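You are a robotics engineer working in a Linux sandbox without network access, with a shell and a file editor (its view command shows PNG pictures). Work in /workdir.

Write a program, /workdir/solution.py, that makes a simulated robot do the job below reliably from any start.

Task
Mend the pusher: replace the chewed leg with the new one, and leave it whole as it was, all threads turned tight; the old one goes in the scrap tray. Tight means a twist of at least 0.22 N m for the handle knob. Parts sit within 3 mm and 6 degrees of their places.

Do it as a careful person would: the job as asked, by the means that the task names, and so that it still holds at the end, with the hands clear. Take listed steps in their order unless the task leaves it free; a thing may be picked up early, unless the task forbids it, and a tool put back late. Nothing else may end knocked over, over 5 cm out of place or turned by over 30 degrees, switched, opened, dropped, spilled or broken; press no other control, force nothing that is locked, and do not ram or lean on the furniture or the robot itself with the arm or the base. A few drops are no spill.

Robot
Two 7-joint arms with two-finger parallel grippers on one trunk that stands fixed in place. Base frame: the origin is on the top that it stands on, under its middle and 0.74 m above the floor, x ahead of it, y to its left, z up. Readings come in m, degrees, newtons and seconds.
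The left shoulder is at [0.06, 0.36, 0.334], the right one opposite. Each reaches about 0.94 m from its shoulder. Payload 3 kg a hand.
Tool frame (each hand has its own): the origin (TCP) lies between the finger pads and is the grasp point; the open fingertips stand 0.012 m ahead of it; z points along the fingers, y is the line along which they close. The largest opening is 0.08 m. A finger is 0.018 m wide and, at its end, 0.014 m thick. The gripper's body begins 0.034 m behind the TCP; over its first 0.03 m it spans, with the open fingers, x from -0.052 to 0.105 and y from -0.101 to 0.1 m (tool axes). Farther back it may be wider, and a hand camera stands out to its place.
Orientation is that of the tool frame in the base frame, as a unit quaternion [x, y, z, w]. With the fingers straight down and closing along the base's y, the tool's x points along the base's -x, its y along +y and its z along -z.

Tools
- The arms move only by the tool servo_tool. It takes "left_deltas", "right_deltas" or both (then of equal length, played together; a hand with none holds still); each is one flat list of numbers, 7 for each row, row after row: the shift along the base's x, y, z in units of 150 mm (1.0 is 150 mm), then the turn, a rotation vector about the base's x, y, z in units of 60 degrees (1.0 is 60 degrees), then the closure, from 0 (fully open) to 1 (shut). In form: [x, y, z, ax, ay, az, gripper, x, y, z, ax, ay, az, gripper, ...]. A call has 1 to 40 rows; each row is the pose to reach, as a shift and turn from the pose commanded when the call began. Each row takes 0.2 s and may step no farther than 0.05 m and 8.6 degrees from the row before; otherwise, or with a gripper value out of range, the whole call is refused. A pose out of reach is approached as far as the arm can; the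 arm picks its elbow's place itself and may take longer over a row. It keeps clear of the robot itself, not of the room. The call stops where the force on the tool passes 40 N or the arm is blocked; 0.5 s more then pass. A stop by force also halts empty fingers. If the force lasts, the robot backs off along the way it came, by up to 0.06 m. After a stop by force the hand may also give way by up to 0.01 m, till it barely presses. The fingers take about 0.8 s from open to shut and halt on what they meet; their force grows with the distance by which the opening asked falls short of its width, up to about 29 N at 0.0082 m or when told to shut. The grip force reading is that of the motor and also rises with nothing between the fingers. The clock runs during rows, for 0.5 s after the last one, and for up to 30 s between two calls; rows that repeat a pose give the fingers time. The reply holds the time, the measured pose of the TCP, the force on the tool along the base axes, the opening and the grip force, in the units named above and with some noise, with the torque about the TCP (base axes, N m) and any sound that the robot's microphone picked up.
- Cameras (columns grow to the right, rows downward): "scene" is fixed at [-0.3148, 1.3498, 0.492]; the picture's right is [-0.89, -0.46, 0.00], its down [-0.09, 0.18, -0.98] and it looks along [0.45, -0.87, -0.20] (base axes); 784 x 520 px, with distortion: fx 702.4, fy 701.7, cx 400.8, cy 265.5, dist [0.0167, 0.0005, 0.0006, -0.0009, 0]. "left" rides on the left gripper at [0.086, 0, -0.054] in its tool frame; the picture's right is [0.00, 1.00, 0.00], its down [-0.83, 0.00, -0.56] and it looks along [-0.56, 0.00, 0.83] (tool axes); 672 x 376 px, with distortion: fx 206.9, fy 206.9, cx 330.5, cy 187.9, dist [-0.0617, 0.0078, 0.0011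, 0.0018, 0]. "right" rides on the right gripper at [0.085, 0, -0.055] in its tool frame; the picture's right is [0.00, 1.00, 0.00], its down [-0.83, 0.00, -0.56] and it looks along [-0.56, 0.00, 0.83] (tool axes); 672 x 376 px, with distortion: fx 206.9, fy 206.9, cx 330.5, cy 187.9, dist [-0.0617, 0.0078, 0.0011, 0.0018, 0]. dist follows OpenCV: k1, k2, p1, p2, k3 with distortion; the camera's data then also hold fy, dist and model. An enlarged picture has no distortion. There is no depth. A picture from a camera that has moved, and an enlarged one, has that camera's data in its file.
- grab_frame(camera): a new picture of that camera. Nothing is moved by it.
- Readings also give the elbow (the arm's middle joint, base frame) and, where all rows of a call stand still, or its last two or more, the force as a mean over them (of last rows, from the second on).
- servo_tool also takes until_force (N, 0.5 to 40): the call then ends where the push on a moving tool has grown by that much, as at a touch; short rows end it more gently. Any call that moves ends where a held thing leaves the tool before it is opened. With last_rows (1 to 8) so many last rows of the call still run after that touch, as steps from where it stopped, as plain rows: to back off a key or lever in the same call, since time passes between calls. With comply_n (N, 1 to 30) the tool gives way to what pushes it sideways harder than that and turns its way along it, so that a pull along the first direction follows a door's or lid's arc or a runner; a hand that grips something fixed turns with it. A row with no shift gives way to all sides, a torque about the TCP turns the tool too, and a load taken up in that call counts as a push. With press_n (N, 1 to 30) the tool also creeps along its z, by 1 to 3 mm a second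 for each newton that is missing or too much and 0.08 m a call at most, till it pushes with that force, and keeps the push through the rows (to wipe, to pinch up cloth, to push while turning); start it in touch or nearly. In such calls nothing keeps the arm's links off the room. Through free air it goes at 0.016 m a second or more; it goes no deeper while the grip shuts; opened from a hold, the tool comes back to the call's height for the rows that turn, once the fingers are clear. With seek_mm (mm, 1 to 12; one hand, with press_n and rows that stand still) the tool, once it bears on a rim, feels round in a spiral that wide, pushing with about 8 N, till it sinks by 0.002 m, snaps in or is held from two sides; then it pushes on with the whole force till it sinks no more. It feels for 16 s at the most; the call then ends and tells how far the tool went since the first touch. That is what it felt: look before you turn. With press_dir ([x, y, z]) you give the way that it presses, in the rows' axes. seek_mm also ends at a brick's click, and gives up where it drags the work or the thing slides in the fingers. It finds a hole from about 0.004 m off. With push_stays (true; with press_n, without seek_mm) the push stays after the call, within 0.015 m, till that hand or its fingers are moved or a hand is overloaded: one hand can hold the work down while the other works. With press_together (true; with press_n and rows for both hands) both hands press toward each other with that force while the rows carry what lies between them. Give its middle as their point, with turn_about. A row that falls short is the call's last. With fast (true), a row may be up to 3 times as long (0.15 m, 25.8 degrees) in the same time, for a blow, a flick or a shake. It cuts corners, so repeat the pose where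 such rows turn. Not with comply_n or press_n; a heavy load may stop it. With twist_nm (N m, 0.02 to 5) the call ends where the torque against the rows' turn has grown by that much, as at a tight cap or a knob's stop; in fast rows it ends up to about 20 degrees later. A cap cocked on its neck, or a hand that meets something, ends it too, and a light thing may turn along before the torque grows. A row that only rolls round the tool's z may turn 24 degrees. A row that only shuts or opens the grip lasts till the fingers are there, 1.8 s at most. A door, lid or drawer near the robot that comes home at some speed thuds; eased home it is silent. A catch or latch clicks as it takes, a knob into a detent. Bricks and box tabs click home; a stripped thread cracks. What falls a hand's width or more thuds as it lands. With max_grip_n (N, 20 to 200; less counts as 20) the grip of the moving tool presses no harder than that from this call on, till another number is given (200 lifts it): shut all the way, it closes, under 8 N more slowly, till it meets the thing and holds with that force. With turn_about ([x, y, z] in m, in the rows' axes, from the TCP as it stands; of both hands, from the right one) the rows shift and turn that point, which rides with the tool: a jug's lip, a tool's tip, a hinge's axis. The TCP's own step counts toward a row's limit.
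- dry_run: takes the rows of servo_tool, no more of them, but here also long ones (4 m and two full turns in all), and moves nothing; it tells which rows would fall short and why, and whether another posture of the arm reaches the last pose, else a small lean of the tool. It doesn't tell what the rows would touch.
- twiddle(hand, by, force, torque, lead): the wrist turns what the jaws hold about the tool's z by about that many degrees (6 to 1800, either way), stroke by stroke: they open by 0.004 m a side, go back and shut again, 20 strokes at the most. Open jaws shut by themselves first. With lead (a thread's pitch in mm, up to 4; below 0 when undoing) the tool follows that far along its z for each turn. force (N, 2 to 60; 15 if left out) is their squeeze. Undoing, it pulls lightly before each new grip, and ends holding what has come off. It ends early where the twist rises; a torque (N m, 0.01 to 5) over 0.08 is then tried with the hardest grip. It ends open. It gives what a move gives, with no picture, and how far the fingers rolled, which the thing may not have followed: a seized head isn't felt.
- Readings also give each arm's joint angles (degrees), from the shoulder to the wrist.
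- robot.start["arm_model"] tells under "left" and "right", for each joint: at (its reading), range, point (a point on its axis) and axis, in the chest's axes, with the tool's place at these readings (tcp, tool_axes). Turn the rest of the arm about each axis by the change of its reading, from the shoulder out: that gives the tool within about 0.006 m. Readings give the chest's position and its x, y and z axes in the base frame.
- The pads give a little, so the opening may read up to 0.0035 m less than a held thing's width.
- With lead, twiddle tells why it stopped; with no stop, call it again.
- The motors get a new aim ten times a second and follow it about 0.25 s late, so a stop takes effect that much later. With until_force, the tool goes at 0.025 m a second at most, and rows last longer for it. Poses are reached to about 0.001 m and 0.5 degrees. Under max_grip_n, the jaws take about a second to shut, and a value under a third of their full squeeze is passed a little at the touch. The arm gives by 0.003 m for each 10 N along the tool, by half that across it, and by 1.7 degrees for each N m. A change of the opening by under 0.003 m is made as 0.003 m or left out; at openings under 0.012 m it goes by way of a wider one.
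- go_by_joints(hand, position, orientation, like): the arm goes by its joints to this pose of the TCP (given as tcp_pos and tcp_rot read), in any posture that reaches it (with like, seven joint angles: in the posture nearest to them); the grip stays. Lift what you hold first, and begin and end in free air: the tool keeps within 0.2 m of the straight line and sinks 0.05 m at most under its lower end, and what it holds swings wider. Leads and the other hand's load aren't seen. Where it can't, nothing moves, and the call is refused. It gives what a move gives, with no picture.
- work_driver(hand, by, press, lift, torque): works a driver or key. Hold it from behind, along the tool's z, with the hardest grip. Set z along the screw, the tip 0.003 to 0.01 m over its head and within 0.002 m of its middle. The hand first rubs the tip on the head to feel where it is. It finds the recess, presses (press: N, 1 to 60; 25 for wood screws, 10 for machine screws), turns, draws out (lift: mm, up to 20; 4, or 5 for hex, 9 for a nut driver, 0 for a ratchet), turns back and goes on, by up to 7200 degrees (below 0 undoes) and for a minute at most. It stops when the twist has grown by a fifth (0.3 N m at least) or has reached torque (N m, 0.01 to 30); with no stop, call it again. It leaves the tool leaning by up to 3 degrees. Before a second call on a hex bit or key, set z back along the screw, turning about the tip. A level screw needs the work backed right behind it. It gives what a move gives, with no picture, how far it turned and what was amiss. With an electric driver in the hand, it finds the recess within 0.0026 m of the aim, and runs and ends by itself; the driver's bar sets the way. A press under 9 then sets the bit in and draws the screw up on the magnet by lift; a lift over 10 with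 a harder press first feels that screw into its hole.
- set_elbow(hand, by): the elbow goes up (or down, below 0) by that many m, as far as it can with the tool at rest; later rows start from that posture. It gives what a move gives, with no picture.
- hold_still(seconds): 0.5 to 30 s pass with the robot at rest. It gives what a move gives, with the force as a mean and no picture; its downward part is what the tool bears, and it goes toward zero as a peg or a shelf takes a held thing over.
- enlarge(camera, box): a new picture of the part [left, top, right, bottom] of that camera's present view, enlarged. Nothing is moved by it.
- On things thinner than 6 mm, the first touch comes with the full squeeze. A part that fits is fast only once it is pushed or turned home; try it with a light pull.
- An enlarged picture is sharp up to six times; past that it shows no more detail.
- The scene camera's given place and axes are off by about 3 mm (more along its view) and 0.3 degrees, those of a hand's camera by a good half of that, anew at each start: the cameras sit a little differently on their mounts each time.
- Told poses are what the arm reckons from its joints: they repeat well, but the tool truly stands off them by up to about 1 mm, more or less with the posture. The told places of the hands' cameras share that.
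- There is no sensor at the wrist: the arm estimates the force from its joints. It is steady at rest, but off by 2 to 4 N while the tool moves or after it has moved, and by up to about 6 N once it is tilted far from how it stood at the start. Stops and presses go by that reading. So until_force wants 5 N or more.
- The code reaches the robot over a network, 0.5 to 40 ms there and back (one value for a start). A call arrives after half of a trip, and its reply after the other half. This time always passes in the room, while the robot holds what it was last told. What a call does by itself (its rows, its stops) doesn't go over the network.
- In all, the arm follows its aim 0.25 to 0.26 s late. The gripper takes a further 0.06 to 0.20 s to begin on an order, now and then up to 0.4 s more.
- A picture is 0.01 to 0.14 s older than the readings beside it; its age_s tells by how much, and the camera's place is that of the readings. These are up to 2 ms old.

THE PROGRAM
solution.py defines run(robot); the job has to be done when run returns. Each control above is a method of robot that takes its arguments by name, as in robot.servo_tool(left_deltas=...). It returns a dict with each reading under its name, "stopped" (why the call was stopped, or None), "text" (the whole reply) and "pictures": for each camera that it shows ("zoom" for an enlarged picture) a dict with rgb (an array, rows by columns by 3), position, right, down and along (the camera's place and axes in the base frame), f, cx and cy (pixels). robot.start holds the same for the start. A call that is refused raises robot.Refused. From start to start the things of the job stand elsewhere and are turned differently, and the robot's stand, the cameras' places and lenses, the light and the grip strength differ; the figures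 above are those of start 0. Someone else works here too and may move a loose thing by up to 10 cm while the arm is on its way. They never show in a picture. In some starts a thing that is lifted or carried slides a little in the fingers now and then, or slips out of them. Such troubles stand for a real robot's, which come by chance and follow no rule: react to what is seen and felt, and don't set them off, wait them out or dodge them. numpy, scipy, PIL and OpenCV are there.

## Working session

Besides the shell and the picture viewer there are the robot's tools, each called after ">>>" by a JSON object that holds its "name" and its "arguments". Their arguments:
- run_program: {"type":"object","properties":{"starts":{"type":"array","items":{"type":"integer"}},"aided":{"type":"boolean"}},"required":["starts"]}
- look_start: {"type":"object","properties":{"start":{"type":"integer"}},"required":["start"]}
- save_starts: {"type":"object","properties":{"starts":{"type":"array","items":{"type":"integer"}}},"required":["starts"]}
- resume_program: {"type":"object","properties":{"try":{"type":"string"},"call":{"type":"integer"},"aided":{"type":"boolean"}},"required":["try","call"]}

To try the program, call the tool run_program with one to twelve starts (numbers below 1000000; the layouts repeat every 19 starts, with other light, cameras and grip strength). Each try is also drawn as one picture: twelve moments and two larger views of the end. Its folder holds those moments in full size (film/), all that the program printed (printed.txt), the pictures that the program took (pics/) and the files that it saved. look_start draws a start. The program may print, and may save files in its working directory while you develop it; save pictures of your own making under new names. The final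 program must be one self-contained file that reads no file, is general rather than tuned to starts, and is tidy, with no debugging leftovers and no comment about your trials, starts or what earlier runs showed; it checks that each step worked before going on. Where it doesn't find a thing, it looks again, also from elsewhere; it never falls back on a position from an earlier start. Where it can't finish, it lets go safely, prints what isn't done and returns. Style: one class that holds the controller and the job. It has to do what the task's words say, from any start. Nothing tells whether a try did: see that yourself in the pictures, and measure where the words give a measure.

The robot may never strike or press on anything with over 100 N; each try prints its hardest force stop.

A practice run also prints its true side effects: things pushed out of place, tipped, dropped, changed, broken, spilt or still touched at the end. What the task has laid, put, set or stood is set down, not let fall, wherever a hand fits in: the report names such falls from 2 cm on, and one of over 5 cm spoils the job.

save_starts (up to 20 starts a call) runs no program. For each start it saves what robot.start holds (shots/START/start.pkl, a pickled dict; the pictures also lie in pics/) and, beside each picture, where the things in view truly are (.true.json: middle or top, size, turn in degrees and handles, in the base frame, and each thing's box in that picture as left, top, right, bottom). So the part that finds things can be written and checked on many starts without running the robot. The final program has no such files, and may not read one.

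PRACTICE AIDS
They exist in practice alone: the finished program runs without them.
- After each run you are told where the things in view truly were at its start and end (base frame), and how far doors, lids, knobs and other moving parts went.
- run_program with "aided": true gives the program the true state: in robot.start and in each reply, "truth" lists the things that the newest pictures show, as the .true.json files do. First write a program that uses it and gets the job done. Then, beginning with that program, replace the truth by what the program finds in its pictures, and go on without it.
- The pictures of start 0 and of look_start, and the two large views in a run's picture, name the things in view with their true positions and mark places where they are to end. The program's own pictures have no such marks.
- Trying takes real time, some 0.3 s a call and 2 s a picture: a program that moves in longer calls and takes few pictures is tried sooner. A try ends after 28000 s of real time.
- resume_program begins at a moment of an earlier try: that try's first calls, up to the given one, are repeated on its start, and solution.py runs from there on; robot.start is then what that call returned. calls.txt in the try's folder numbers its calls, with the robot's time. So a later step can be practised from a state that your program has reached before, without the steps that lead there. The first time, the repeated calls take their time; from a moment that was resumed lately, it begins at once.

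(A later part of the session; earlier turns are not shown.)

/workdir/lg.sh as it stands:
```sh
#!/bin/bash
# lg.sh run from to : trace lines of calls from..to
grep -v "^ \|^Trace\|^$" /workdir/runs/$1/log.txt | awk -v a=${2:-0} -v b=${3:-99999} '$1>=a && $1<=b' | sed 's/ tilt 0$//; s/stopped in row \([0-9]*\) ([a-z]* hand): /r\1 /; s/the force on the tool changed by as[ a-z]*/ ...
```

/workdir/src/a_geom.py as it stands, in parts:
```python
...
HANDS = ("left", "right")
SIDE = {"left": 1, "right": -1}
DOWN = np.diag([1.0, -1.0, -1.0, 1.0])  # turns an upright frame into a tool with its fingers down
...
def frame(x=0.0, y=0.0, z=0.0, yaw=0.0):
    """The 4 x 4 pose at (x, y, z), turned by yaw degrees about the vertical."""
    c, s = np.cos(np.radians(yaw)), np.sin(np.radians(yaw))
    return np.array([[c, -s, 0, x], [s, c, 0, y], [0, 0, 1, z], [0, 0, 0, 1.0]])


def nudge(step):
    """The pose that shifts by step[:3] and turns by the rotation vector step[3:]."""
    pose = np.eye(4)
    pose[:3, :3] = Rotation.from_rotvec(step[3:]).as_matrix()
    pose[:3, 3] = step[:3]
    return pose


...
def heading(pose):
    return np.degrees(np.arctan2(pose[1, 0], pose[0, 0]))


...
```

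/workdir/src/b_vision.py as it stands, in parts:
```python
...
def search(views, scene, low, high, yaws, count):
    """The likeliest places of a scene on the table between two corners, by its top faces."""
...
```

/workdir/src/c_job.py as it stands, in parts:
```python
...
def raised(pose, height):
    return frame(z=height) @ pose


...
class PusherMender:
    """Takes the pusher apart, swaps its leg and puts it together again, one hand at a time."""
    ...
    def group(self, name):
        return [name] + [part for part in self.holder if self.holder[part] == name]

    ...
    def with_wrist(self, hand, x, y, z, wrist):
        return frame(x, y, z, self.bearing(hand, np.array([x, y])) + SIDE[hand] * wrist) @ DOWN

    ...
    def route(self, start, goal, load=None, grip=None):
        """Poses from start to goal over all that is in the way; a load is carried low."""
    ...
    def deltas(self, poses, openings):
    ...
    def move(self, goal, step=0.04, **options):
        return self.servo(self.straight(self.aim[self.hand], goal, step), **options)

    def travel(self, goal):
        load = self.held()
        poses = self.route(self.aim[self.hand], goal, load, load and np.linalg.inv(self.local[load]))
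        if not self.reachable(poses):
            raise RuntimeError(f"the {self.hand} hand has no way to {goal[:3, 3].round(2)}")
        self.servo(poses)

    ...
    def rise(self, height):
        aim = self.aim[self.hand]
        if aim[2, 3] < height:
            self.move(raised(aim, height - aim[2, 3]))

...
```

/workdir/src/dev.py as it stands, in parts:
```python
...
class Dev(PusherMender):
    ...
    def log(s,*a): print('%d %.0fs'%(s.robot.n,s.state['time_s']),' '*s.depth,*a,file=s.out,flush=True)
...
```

View /workdir/tmp/s.png

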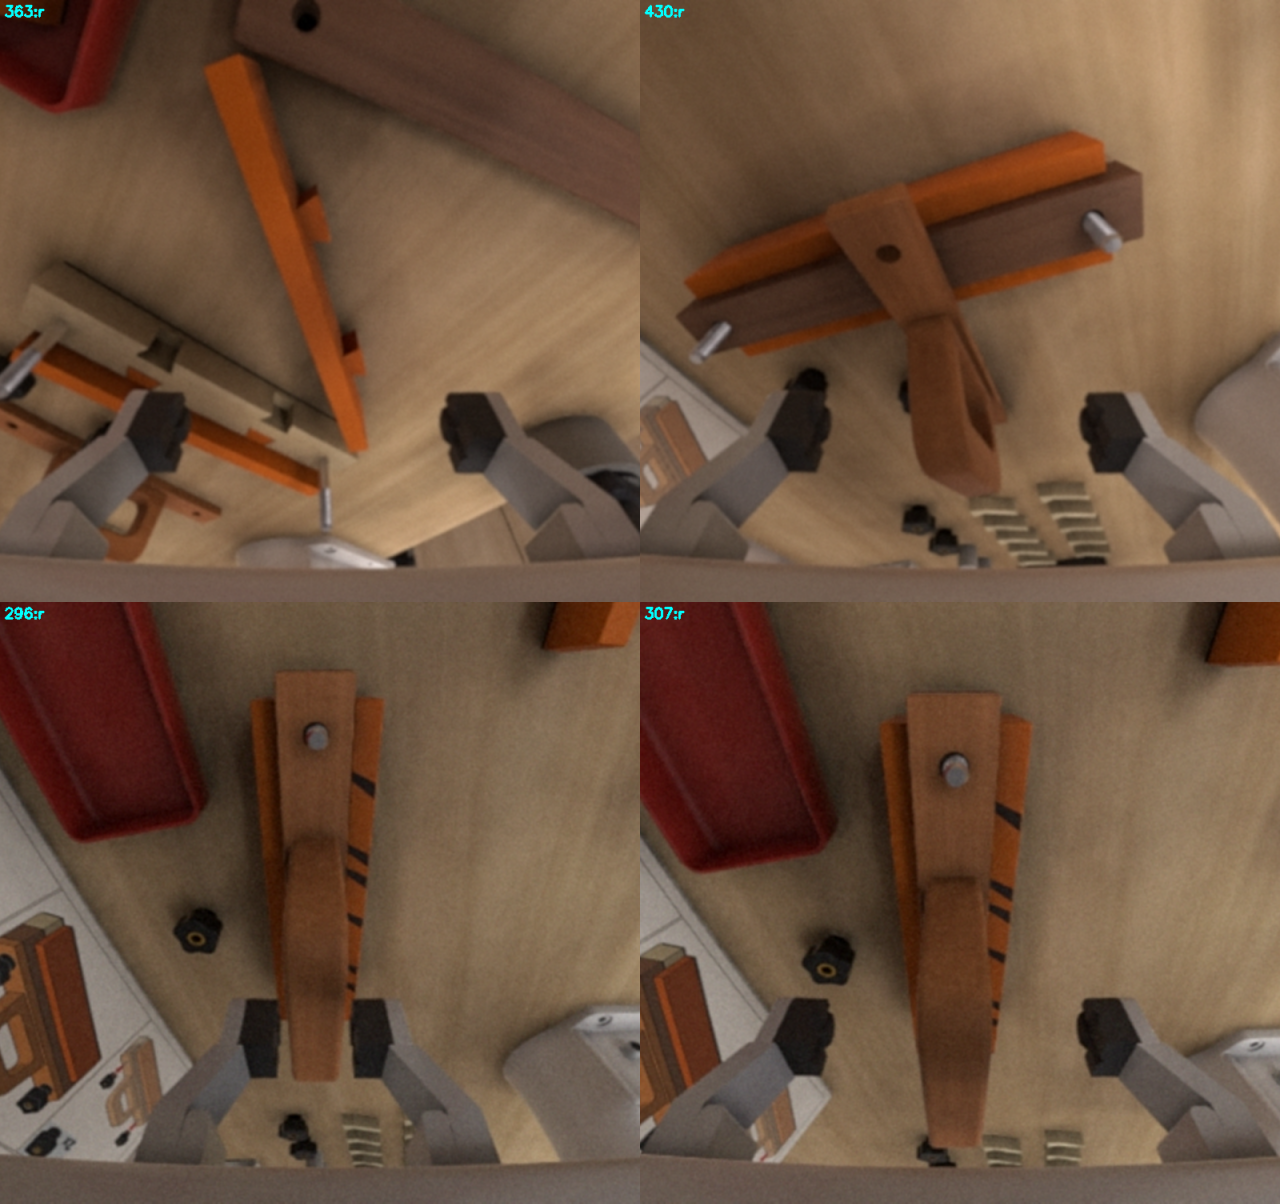

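```bash
cd /workdir
W=220 ./lg.sh 029_start9 36 52 | cut -c1-220 | head -24; echo; W=220 ./lg.sh 029_start14 0 22 | head -20;  W=220 ./lg.sh 029_start14 345 362 | tail -14; echo; W=220 ./lg.sh 029_start1 368 376 | tail -8
```

```text
37 62s   fit sole/None n1 sup 0.94 d -1.8 -0.8 0.6 | -0.0 0.1 -0.1 err 0.7 -0.5 -0.3 0.6
37 62s   < scars  0.6421
37 62s   < scars  0.0
37 62s  < cramped  1.0
37 62s  > move_pusher  r
40 70s    dry: (row 10: the arm would meet the robot's body; short by 0.049 m and 10.0 degrees; another posture of the arm reaches the last pose)
41 70s    dry: (row 10: the arm would meet the robot's body; short by 0.047 m and 10.0 degrees; another posture of the arm reaches the last pose)
42 70s    dry: (row 10: the arm would meet the robot's body; short by 0.049 m and 10.0 degrees; another posture of the arm reaches the last pose)
43 70s    dry: (row 10: the arm would meet the robot's body; short by 0.047 m and 10.0 degrees; another posture of the arm reaches the last pose)
43 70s   < choose sole None
44 70s    dry: (row 10: the arm would meet the robot's body; short by 0.009 m and 2.0 degrees; another posture of the arm reaches the last pose)
45 70s    dry: (row 10: the arm would meet the robot's body; short by 0.047 m and 10.0 degrees; another posture of the arm reaches the last pose)
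46 70s    dry: (row 10: the arm would meet the robot's body; short by 0.049 m and 10.0 degrees; another posture of the arm reaches the last pose)
47 70s    dry: (row 10: the arm would meet the robot's body; short by 0.047 m and 10.0 degrees; another posture of the arm reaches the last pose)
48 70s    dry: (row 10: the arm would meet the robot's body; short by 0.049 m and 10.0 degrees; another posture of the arm reaches the last pose)
49 70s    dry: (row 10: the arm would meet the robot's body; short by 0.008 m and 2.0 degrees; another posture of the arm reaches the last pose)
50 70s    dry: (row 10: the arm would meet the robot's body; short by 0.049 m and 10.0 degrees; another posture of the arm reaches the last pose)
51 70s    dry: (row 10: the arm would meet the robot's body; short by 0.008 m and 2.0 degrees; another posture of the arm reaches the last pose)
51 70s   < choose sole None
51 70s   SETBACK no hand reaches the sole
51 70s  > recover  l
51 70s  > move_pusher  l
52 70s    dry: (row 10: the arm would meet the robot's body; short by 0.049 m and 10.0 degrees; another posture of the arm reaches the last pose)

0 0s  > survey  l
5 9s   > overview  r
17 22s   fit sole/None n3 sup 0.64 d -10.9 142.6 0.5 | -0.0 0.0 -44.4 err -1.1 -1.5 -0.0 0.6
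17 22s   fit tray/None n3 sup 0.82 d 105.0 -119.3 -1.4 | 0.0 0.0 -89.7 
17 22s   fit new leg/None n6 sup 0.90 d -181.1 -165.8 -0.7 | -0.0 -0.0 105.7 err 0.1 8.2 -1.2 0.7
17 22s  > calibrate  r
20 32s   fit sole/None n1 sup 0.84 d -0.7 0.2 -1.2 | -0.0 0.0 0.0 err -1.8 -1.4 -1.3 0.6
353 485s   < choose new leg None
353 485s   SETBACK no hand reaches the new leg
353 485s  > recover  l
353 485s  > assemble new leg l
354 485s    dry: (row 11: the arm would meet the robot's body; short by 0.076 m and 15.0 degrees; another posture of the arm reaches the last pose)
354 485s   < choose new leg sole None
355 485s    dry: (row 10: the arm would meet the robot's body; short by 0.036 m and 7.0 degrees; another posture of the arm reaches the last pose)
356 485s    dry: (row 10: the arm would meet the robot's body; short by 0.037 m and 7.0 degrees; another posture of the arm reaches the last pose)
357 485s    dry: (row 11: the arm would meet the robot's body; short by 0.076 m and 15.0 degrees; another posture of the arm reaches the last pose)
358 485s    dry: (row 10: the arm would meet the robot's body; short by 0.037 m and 7.0 degrees; another posture of the arm reaches the last pose)
359 485s    dry: (row 11: the arm would meet the robot's body; short by 0.076 m and 15.0 degrees; another posture of the arm reaches the last pose)
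360 485s    dry: (row 11: the arm would meet the robot's body; short by 0.071 m and 14.0 degrees; another posture of the arm reaches the last pose)
361 485s    dry: (row 10: the arm would meet the robot's body; short by 0.036 m and 7.0 degrees; another posture of the arm reaches the last pose)
362 485s    dry: (row 10: the arm would meet the robot's body; short by 0.037 m and 7.0 degrees; another posture of the arm reaches the last pose)

374 499s    dry: (row 9: the arm would meet the robot's body; short by 0.033 m and 6.0 degrees; another posture of the arm reaches the last pose)
375 499s    dry: (row 9: the arm would meet the robot's body; short by 0.039 m and 7.0 degrees; another posture of the arm reaches the last pose)
375 499s   < choose new leg None
375 499s   SETBACK no hand reaches the new leg
375 499s  > recover  l
375 499s  > assemble new leg l
375 499s   < choose new leg sole None
376 499s    dry: (row 10: the arm would meet the robot's body; short by 0.07 m and 13.0 degrees; another posture of the arm reaches the last pose)
```

```bash
cd /workdir && grep -n "SETBACK" runs/029_start3/log.txt | head -2;  grep "stroke\|stop:\|fit sole" runs/029_start3/log.txt | awk '$1>=660 && $1<=725' | sed 's/ tilt 0$//; s/stopped in row \([0-9]*\) ([a-z]* hand): /r\1 /' | cut -c1-140
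```

```text
471:675 974s   SETBACK the sole is out of sight
488:703 1012s   SETBACK the sole is out of sight
661 955s    < stroke second knob u 72 rise 0.1 (0.2) yaw 69.6 turned 72 False gap 0.0458
663 956s    fit sole/None n1 sup 0.68 d 0.3 -0.7 0.2 | -0.0 -0.0 -0.1 err -0.0 0.2 0.5 -0.1
666 960s     stop: r8 the torque grew by the amount asked; the [ 0.1354 -0.1017  0.0869] F [-0.2, 1.8, 4.3] Tz -0.08
667 964s    < stroke second knob u -0 rise -0.2 (-0.0) yaw 69.0 turned 26 True gap 0.0458
669 966s    fit sole/None n1 sup 0.77 d 1.3 1.5 0.2 | -0.0 -0.0 -0.5 err -0.2 0.1 0.6 0.4
672 971s     stop: r3 the torque grew by the amount asked; the [ 0.1357 -0.1048  0.0878] F [-0.5, -1.4, 1.0] Tz -0.33
673 973s    < stroke second knob u -26 rise -0.3 (-0.1) yaw 43.4 turned 7 True gap 0.0458
675 974s    fit sole/None n1 sup 0.44 d 2.7 6.8 -1.3 | 0.1 -0.1 -2.6 err 1.2 -1.1 -0.7 1.8
675 974s    fit sole/None n3 sup 0.06 d -10.8 4.9 -0.9 | 0.1 -0.1 -10.3 err -11.6 -5.2 -0.2 -5.9
689 991s    fit sole/None n3 sup 0.74 d 2.4 7.8 -1.5 | 0.1 -0.1 -3.9 err 0.8 -0.1 -0.9 0.5
693 999s     fit sole/None n1 sup 0.87 d -0.4 0.6 1.2 | -0.1 0.0 -0.1 err 0.5 0.6 0.3 0.3
697 1004s    fit sole/None n1 sup 0.68 d 0.2 -0.3 0.0 | 0.0 0.1 0.2 err 0.8 0.2 0.3 0.6
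700 1007s     stop: r5 the torque grew by the amount asked; the [ 0.1375 -0.1084  0.087 ] F [-0.2, -0.1, 2.8] Tz -0.03
701 1011s    < stroke second knob u -33 rise -0.0 (-0.1) yaw 40.0 turned 17 True gap 0.0465
703 1012s    fit sole/None n1 sup 0.16 d 2.4 0.2 -0.8 | 0.1 -0.1 -0.5 err -0.2 -18.8 -1.5 11.1 tilt 4
703 1012s    fit sole/None n3 sup 0.01 d 62.0 -0.9 -0.6 | 0.1 -0.1 -11.2 err 62.0 -7.9 -1.3 0.3 tilt 4
717 1028s    fit sole/None n3 sup 0.79 d 3.7 20.7 -1.5 | 0.1 -0.1 -11.2 err 1.0 -0.3 -1.2 0.4
721 1036s     fit sole/None n1 sup 0.78 d -0.3 0.7 1.4 | -0.1 0.0 -0.4 err 0.7 0.5 0.2 -0.0
725 1040s    fit sole/None n1 sup 0.66 d 0.3 -0.2 -0.3 | 0.1 0.0 0.3 err 1.0 0.2 -0.1 0.3
```

```bash
cd /workdir && for r in 13 6 5 15 3; do echo == $r; python - $r <<'EOF'
import re,sys
L=open('runs/029_start%s/log.txt'%sys.argv[1]).read().split('\n')
sole=None;knob=None
for i,l in enumerate(L):
    if 'fit sole' in l: sole=re.search(r'\| \S+ \S+ (\S+)',l).group(1)
    m=re.search(r'stroke (\w+) knob u (\S+) rise (\S+) .* yaw (\S+) turned (\S+) (\w+)',l)
    if m and (m.group(6)=='True'): print(l.split()[0],m.groups(),'sole turned before',sole)
    if '> assemble second' in l or 'end cpu' in l or '> move_pusher' in l:
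        print('   then',[x[-70:] for x in L[i-3:i] if 'fit' in x])
EOF
done 2>&1 | cut -c1-200 | grep -v "then \[\]" | head -60
```

```text
== 13
551 ('first', '17', '0.4', '34.1', '43', 'True') sole turned before -0.5
557 ('first', '-26', '0.2', '61.5', '3', 'True') sole turned before -0.2
563 ('first', '-28', '0.2', '59.8', '2', 'True') sole turned before 0.6
   then [' sup 0.76 d -0.1 2.8 -0.2 | -0.0 0.0 1.5 err -0.4 0.6 -0.6 -0.1 tilt 0', 'n3 sup 0.93 d 0.1 -0.6 -0.1 | 0.0 0.0 -0.9 err 0.0 2.0 0.5 -0.8 tilt 0']
686 ('second', '3', '1.1', '71.4', '36', 'True') sole turned before 0.4
692 ('second', '-33', '0.9', '35.4', '4', 'True') sole turned before 1.8
698 ('second', '-37', '0.9', '34.6', '5', 'True') sole turned before -0.5
   then [' sup 0.92 d -2.4 4.7 0.2 | -0.0 -0.0 -1.4 err -0.5 0.9 -0.5 0.1 tilt 0', 'n3 sup 0.89 d 0.0 0.1 -0.2 | -0.0 0.0 0.3 err -0.3 1.3 1.2 -1.6 tilt 0']
== 6
528 ('first', '9', '0.2', '35.9', '27', 'True') sole turned before -0.0
534 ('first', '-18', '0.1', '6.2', '2', 'True') sole turned before 1.3
540 ('first', '-20', '0.0', '3.5', '7', 'True') sole turned before 1.9
   then ['n1 sup 0.90 d 0.9 -1.3 0.5 | 0.1 0.1 -0.4 err 0.9 -0.9 -0.4 0.8 tilt 0', 'e n3 sup 0.95 d 0.2 0.1 -0.1 | 0.0 0.0 4.1 err 0.7 -0.3 0.6 4.6 tilt 0']
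666 ('second', '13', '0.4', '33.9', '28', 'True') sole turned before 0.3
672 ('second', '-15', '0.2', '5.5', '8', 'True') sole turned before 0.4
678 ('second', '-23', '0.2', '68.1', '1', 'True') sole turned before 0.1
   then [' sup 0.90 d 0.9 -5.7 0.2 | -0.0 -0.0 3.0 err -0.8 0.7 -0.0 -0.1 tilt 0', '3 sup 0.93 d -0.3 0.2 0.1 | -0.0 -0.0 -3.8 err 0.3 0.7 1.2 -1.5 tilt 0']
== 5
516 ('first', '2', '-0.2', '32.7', '22', 'True') sole turned before -0.4
522 ('first', '-21', '-0.3', '10.2', '3', 'True') sole turned before 0.7
528 ('first', '-24', '-0.3', '5.3', '9', 'True') sole turned before 1.5
   then ['e n1 sup 0.80 d -0.5 0.8 0.1 | 0.0 0.0 0.1 err -1.6 0.3 0.2 0.2 tilt 0', '3 sup 0.95 d -0.0 -0.1 0.2 | 0.0 -0.0 0.9 err 0.1 -0.8 1.2 -2.0 tilt 0']
654 ('second', '4', '0.2', '33.7', '22', 'True') sole turned before 0.2
660 ('second', '-17', '0.0', '13.2', '11', 'True') sole turned before 0.2
666 ('second', '-28', '-0.0', '2.1', '3', 'True') sole turned before 1.0
   then ['1 sup 0.79 d 0.3 -5.0 0.1 | -0.0 0.0 2.7 err -0.4 -0.0 -0.3 0.4 tilt 0', ' sup 0.74 d -0.0 0.1 -0.1 | -0.0 -0.0 -1.4 err -1.0 0.0 0.5 2.0 tilt 0']
== 15
523 ('first', '7', '1.4', '70.7', '44', 'True') sole turned before -0.0
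529 ('first', '-38', '1.2', '30.3', '2', 'True') sole turned before -3.2
535 ('first', '-40', '1.2', '29.3', '3', 'True') sole turned before -2.4
   then ['up 0.83 d -0.9 -5.2 1.3 | -0.0 0.1 -2.9 err -0.0 -0.0 -0.2 -0.4 tilt 0', '3 sup 0.93 d -0.1 -0.2 -0.4 | 0.0 -0.0 0.0 err 1.1 1.2 1.6 -1.9 tilt 0']
657 ('second', '-1', '0.6', '31.2', '17', 'True') sole turned before 0.2
663 ('second', '-18', '0.5', '15.4', '5', 'True') sole turned before 0.5
669 ('second', '-23', '0.5', '9.1', '2', 'True') sole turned before 1.3
   then [' n1 sup 0.92 d 0.0 -4.4 0.4 | 0.0 0.0 2.6 err -0.9 0.6 -0.2 0.1 tilt 0', '3 sup 0.95 d 0.0 0.2 -0.2 | -0.0 0.0 -2.6 err 0.2 -0.6 1.1 -1.7 tilt 0']
== 3
527 ('first', '13', '0.8', '34.1', '39', 'True') sole turned before -0.2
533 ('first', '-26', '0.6', '66.2', '6', 'True') sole turned before 0.5
539 ('first', '-32', '0.7', '60.9', '4', 'True') sole turned before -0.9
   then [' sup 0.87 d -0.4 -5.3 0.7 | -0.0 0.0 -2.7 err -0.4 0.7 -0.5 0.8 tilt 0', 'e n3 sup 0.89 d 0.1 -0.0 -0.1 | 0.0 0.0 2.8 err 0.2 0.5 1.1 0.3 tilt 0']
667 ('second', '-0', '-0.2', '69.0', '26', 'True') sole turned before -0.1
673 ('second', '-26', '-0.3', '43.4', '7', 'True') sole turned before -0.5
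   then ['3 sup 0.74 d 2.4 7.8 -1.5 | 0.1 -0.1 -3.9 err 0.8 -0.1 -0.9 0.5 tilt 0']
701 ('second', '-33', '-0.0', '40.0', '17', 'True') sole turned before 0.2
   then ['sup 0.79 d 3.7 20.7 -1.5 | 0.1 -0.1 -11.2 err 1.0 -0.3 -1.2 0.4 tilt 0']
729 ('second', '-50', '0.2', '36.1', '10', 'True') sole turned before 0.3
   then ['sup 0.78 d -0.3 15.6 -0.8 | 0.1 -0.0 -7.1 err 0.2 -0.5 -0.9 0.2 tilt 0']
757 ('second', '-59', '0.4', '33.2', '13', 'True') sole turned before 0.3
   then ['3 sup 0.76 d 3.9 20.3 -0.8 | 0.0 0.0 -10.9 err 0.2 0.1 -1.2 0.3 tilt 0']
785 ('second', '-72', '0.3', '29.9', '2', 'True') sole turned before 0.4
791 ('second', '-74', '0.6', '31.2', '12', 'True') sole turned before -1.0
   then ['up 0.72 d 1.9 22.5 -0.1 | -0.1 -0.0 -13.3 err 1.0 -0.4 -1.1 0.2 tilt 0']
819 ('second', '-87', '0.4', '28.7', '4', 'True') sole turned before 0.0
```

```bash
cd /workdir
cat src/a_geom.py src/b_vision.py src/c_job.py > solution.py && cat >> solution.py <<'EOF'

import re
def run(robot):
    m=PusherMender(robot); out=open('dry.txt','w')
    for m.hand in HANDS: m.rise(0.38)
    m.hand='right'; m.move(frame(0.45,-0.3,0.38,heading(m.aim['right']))@DOWN)
    cases={'L9':(0.13,-0.163,112,0.12,(-0.02,0,0.02)),'L14':(0.119,-0.166,105.7,0.044,(-0.06,-0.02,0.02,0.06)),'L18':(0.14,-0.144,78,0.044,(-0.06,-0.02,0.02,0.06)),'L1':(0.013,-0.114,10,0.044,(0.03,0.06,0.085))}
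    for hand,parks in (('left',((-0.06,0.34),(0,0.5),(0.3,0.42))),('right',((0,0.5),))):
      other=HANDS[hand=='left']
      for pk in parks:
        m.hand=other; x,y=m.base[other]+(pk[0],SIDE[other]*pk[1]); m.travel(m.with_wrist(other,x,y,0.4,-45))
        robot.grab_frame(camera=other)
        m.hand=hand; m.travel(m.with_wrist(hand,0.33,-0.05,0.25,-45))
        print('==',hand,pk,m.state[other+'_joint angles'],file=out)
        for k,(x,y,yaw,z,offs) in cases.items():
            for flip in (0,180):
                for off in offs:
                    res=[]
                    for lean in (-15,0,20,35):
                        g=frame(x,y,0,yaw)@frame(x=off,z=z,yaw=flip)@DOWN@nudge([0,0,0,0,np.radians(lean),0])
                        poses=m.route(m.aim[hand],raised(g,0.07))+[g]
                        poses=poses[::-3][::-1]
                        t=robot.dry_run(**m.deltas(poses,[0.05]*len(poses)))['text']
                        if 'fall short' not in t: res.append('ok')
                        else:
                            a=re.search(r'row (\d+): ([^;]*); short by (\S+) m',t)
                            res.append('%s%d/%d:%s%s'%('B' if 'body' in a.group(2) else a.group(2)[:14],int(a.group(1)),len(poses),a.group(3)[2:],'*' if 'another posture' in t else ''))
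                    print(k,flip,off,' '.join('%-14s'%r for r in res),file=out,flush=True)
    print(g[:3,:3].round(2)); print(t[:600])
EOF
```

```text
(no output)
```

>>> {"name": "run_program", "arguments": {"starts": [14], "aided": true}}

```text
start 14: the program ran to its end; ended at 54 s after 471 calls; force stops 0; side effects: none; picture: runs/030_start14/film.png
truly, at the start (base frame, m): pusher sole middle [0.291, 0.143, 0.039], turned -45.0 degrees; leg middle [0.304, 0.155, 0.022], turned 135.0 degrees; riser middle [0.291, 0.143, 0.041], turned -45.0 degrees; pusher handle middle [0.291, 0.143, 0.092], turned -45.0 degrees; handle knob middle [0.222, 0.211, 0.076], turned -45.0 degrees; handle knob middle [0.362, 0.073, 0.076], turned -45.0 degrees; chewed leg middle [0.279, 0.13, 0.022], turned -45.0 degrees; clamp knob middle [0.4, 0.452, 0.013], turned -70.0 degrees; pusher leaflet middle [0.577, 0.134, 0.133], turned -90.0 degrees; clamp knob middle [0.4, 0.527, 0.013], turned -90.0 degrees; spacer middle [0.395, 0.595, 0.014], turned -90.0 degrees; scrap tray middle [0.405, -0.12, 0.015], turned -90.0 degrees; spacer middle [0.395, 0.655, 0.014], turned -90.0 degrees
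truly, at the end (base frame, m): pusher sole middle [0.291, 0.143, 0.039], turned -45.0 degrees; leg middle [0.122, -0.165, 0.022], turned -75.0 degrees; leg middle [0.304, 0.155, 0.022], turned 135.0 degrees; riser middle [0.291, 0.143, 0.041], turned -45.0 degrees; pusher handle middle [0.291, 0.143, 0.092], turned -45.0 degrees; handle knob middle [0.222, 0.211, 0.076], turned -45.0 degrees; handle knob middle [0.362, 0.073, 0.076], turned -45.0 degrees; chewed leg middle [0.279, 0.13, 0.022], turned -45.0 degrees; scrap top [0.405, -0.12, 0.004], turned -90.0 degrees; scrap tray middle [0.405, -0.12, 0.015], turned -90.0 degrees; pusher leaflet middle [0.577, 0.134, 0.133], turned -90.0 degrees
[[-0.81 -0.17 -0.56]
 [-0.14  0.98 -0.1 ]
 [ 0.57  0.   -0.82]]
every row is in reach
```

```bash
cd /workdir && python - <<'EOF'
B=open('runs/030_start14/dry.txt').read().split('==')[1:]
for b in B: print(b.split('\n')[0])
rows=[b.strip().split('\n')[1:] for b in B]
import re
for r in zip(*rows):
    h=r[0].split()[:3]
    f=lambda x:' '.join('%-5s'%(re.sub(r'\d+/\d+:0?','',w)[:5]) for w in x.split()[3:7])
    print('%-14s'%' '.join(h),' | '.join(f(x) for x in r))
EOF
ls runs/030_start14/pics
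```

```text
 left (-0.06, 0.34) [-44.4, -55.3, -40.8, 142.4, -32.5, 86.0, -12.8]
 left (0, 0.5) [-16.3, -28.1, -63.2, 119.4, -25.7, 75.4, -24.7]
 left (0.3, 0.42) [10.2, -16.7, -59.0, 117.2, -15.2, 72.0, -33.4]
 right (0, 0.5) [-62.4, -11.8, -25.6, 120.4, -5.3, 70.4, -41.0]
L9 0 -0.02     ok    ok    the   arm   | ok    ok    the   arm   | ok    ok    ok    the   | joint 2,    4     at   
L9 0 0         ok    ok    the   arm   | ok    ok    the   arm   | ok    ok    ok    the   | B49*  joint 4,    7    
L9 0 0.02      ok    ok    the   arm   | ok    ok    the   arm   | ok    ok    ok    ok    | B21*  B25*  joint 4    
L9 180 -0.02   the   arm   would 14    | the   arm   would 34    | ok    ok    ok    ok    | joint 4     at    its54
L9 180 0       the   arm   would 06    | the   arm   would 27    | ok    ok    ok    ok    | B64*  joint 2,    4    
L9 180 0.02    the   arm   would 3     | the   arm   would 14    | ok    ok    ok    ok    | joint 4     at    its42
L14 0 -0.06    the   arm   would 07*   | the   arm   would 04*   | ok    B33   the   arm   | B28*  joint 2,    4    
L14 0 -0.02    ok    ok    the   arm   | ok    ok    the   arm   | ok    ok    the   arm   | B21*  joint 4,    7    
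L14 0 0.02     ok    ok    the   arm   | ok    ok    the   arm   | ok    ok    the   arm   | B107* joint 4,    7    
L14 0 0.06     ok    ok    the   arm   | ok    ok    the   arm   | ok    ok    ok    the   | ok    B23*  joint 4,   
L14 180 -0.06  the   arm   would 23    | the   arm   would 04    | the   arm   would 06    | B59   joint 2,    4    
L14 180 -0.02  the   arm   would 29    | the   arm   would 18    | the   arm   would 103   | joint 4     at    its33
L14 180 0.02   the   arm   would 1     | the   arm   would 05*   | ok    ok    ok    ok    | joint 4     at    its07
L14 180 0.06   ok    ok    ok    ok    | ok    ok    ok    ok    | ok    ok    ok    ok    | joint 4     at    its55
L18 0 -0.06    ok    the   arm   would | ok    the   arm   would | ok    ok    the   arm   | joint 4,    7     at   
L18 0 -0.02    ok    ok    the   arm   | ok    ok    the   arm   | ok    ok    the   arm   | B116* joint 2,    4,   
L18 0 0.02     ok    ok    the   arm   | ok    ok    the   arm   | ok    ok    ok    the   | ok    B26*  joint 4    
L18 0 0.06     ok    ok    ok    the   | ok    ok    ok    the   | ok    ok    ok    the   | ok    joint 4     at   
L18 180 -0.06  the   arm   would 18    | the   arm   would 08    | the   arm   would 17    | B56   joint 2,    4    
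L18 180 -0.02  the   arm   would 22    | the   arm   would 15    | the   arm   would 113   | joint 4     at    its11
L18 180 0.02   the   arm   would 77*   | ok    ok    ok    ok    | ok    ok    ok    ok    | joint 4     at    its54
L18 180 0.06   ok    ok    ok    ok    | ok    ok    ok    ok    | ok    ok    ok    ok    | joint 4     at    its17
L1 0 0.03      B2    B28   B57   B34   | B22   B28   B57   B34   | B27   B28   B57   B34   | B19   B27   joint 2,   
L1 0 0.06      ok    ok    B27   B21   | ok    ok    B27   B21   | ok    ok    B27   B21   | ok    ok    joint 2,   
L1 0 0.085     ok    ok    ok    B28   | ok    ok    ok    B28   | ok    ok    ok    B28   | ok    B2*   B2*   B2   
L1 180 0.03    B59   B3    B13   ok    | B59   B3    B13   ok    | B59   B3    B13   ok    | joint 2,    4     at   
L1 180 0.06    B17   B27   ok    ok    | B16   B27   ok    ok    | B16   B27   ok    ok    | joint 2,    4     at   
L1 180 0.085   B06*  ok    ok    ok    | B06*  ok    ok    ok    | B06*  ok    ok    ok    | joint 2,    4     at   
000_left.json
000_left.png
000_right.json
000_right.png
000_scene.json
000_scene.png
007_right.json
007_right.png
126_right.json
126_right.png
245_right.json
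245_right.png
364_left.json
364_left.png
```

```bash
cd /workdir && python - <<'EOF'
import cv2,numpy as np
f=['runs/030_start14/pics/%s.png'%n for n in ('126_right','245_right','364_left','000_scene')]
I=[cv2.resize(cv2.imread(x),(672,376)) for x in f]
cv2.imwrite('tmp/s.png',np.vstack([np.hstack(I[:2]),np.hstack(I[2:])]))
EOF
```

```text
(no output)
```

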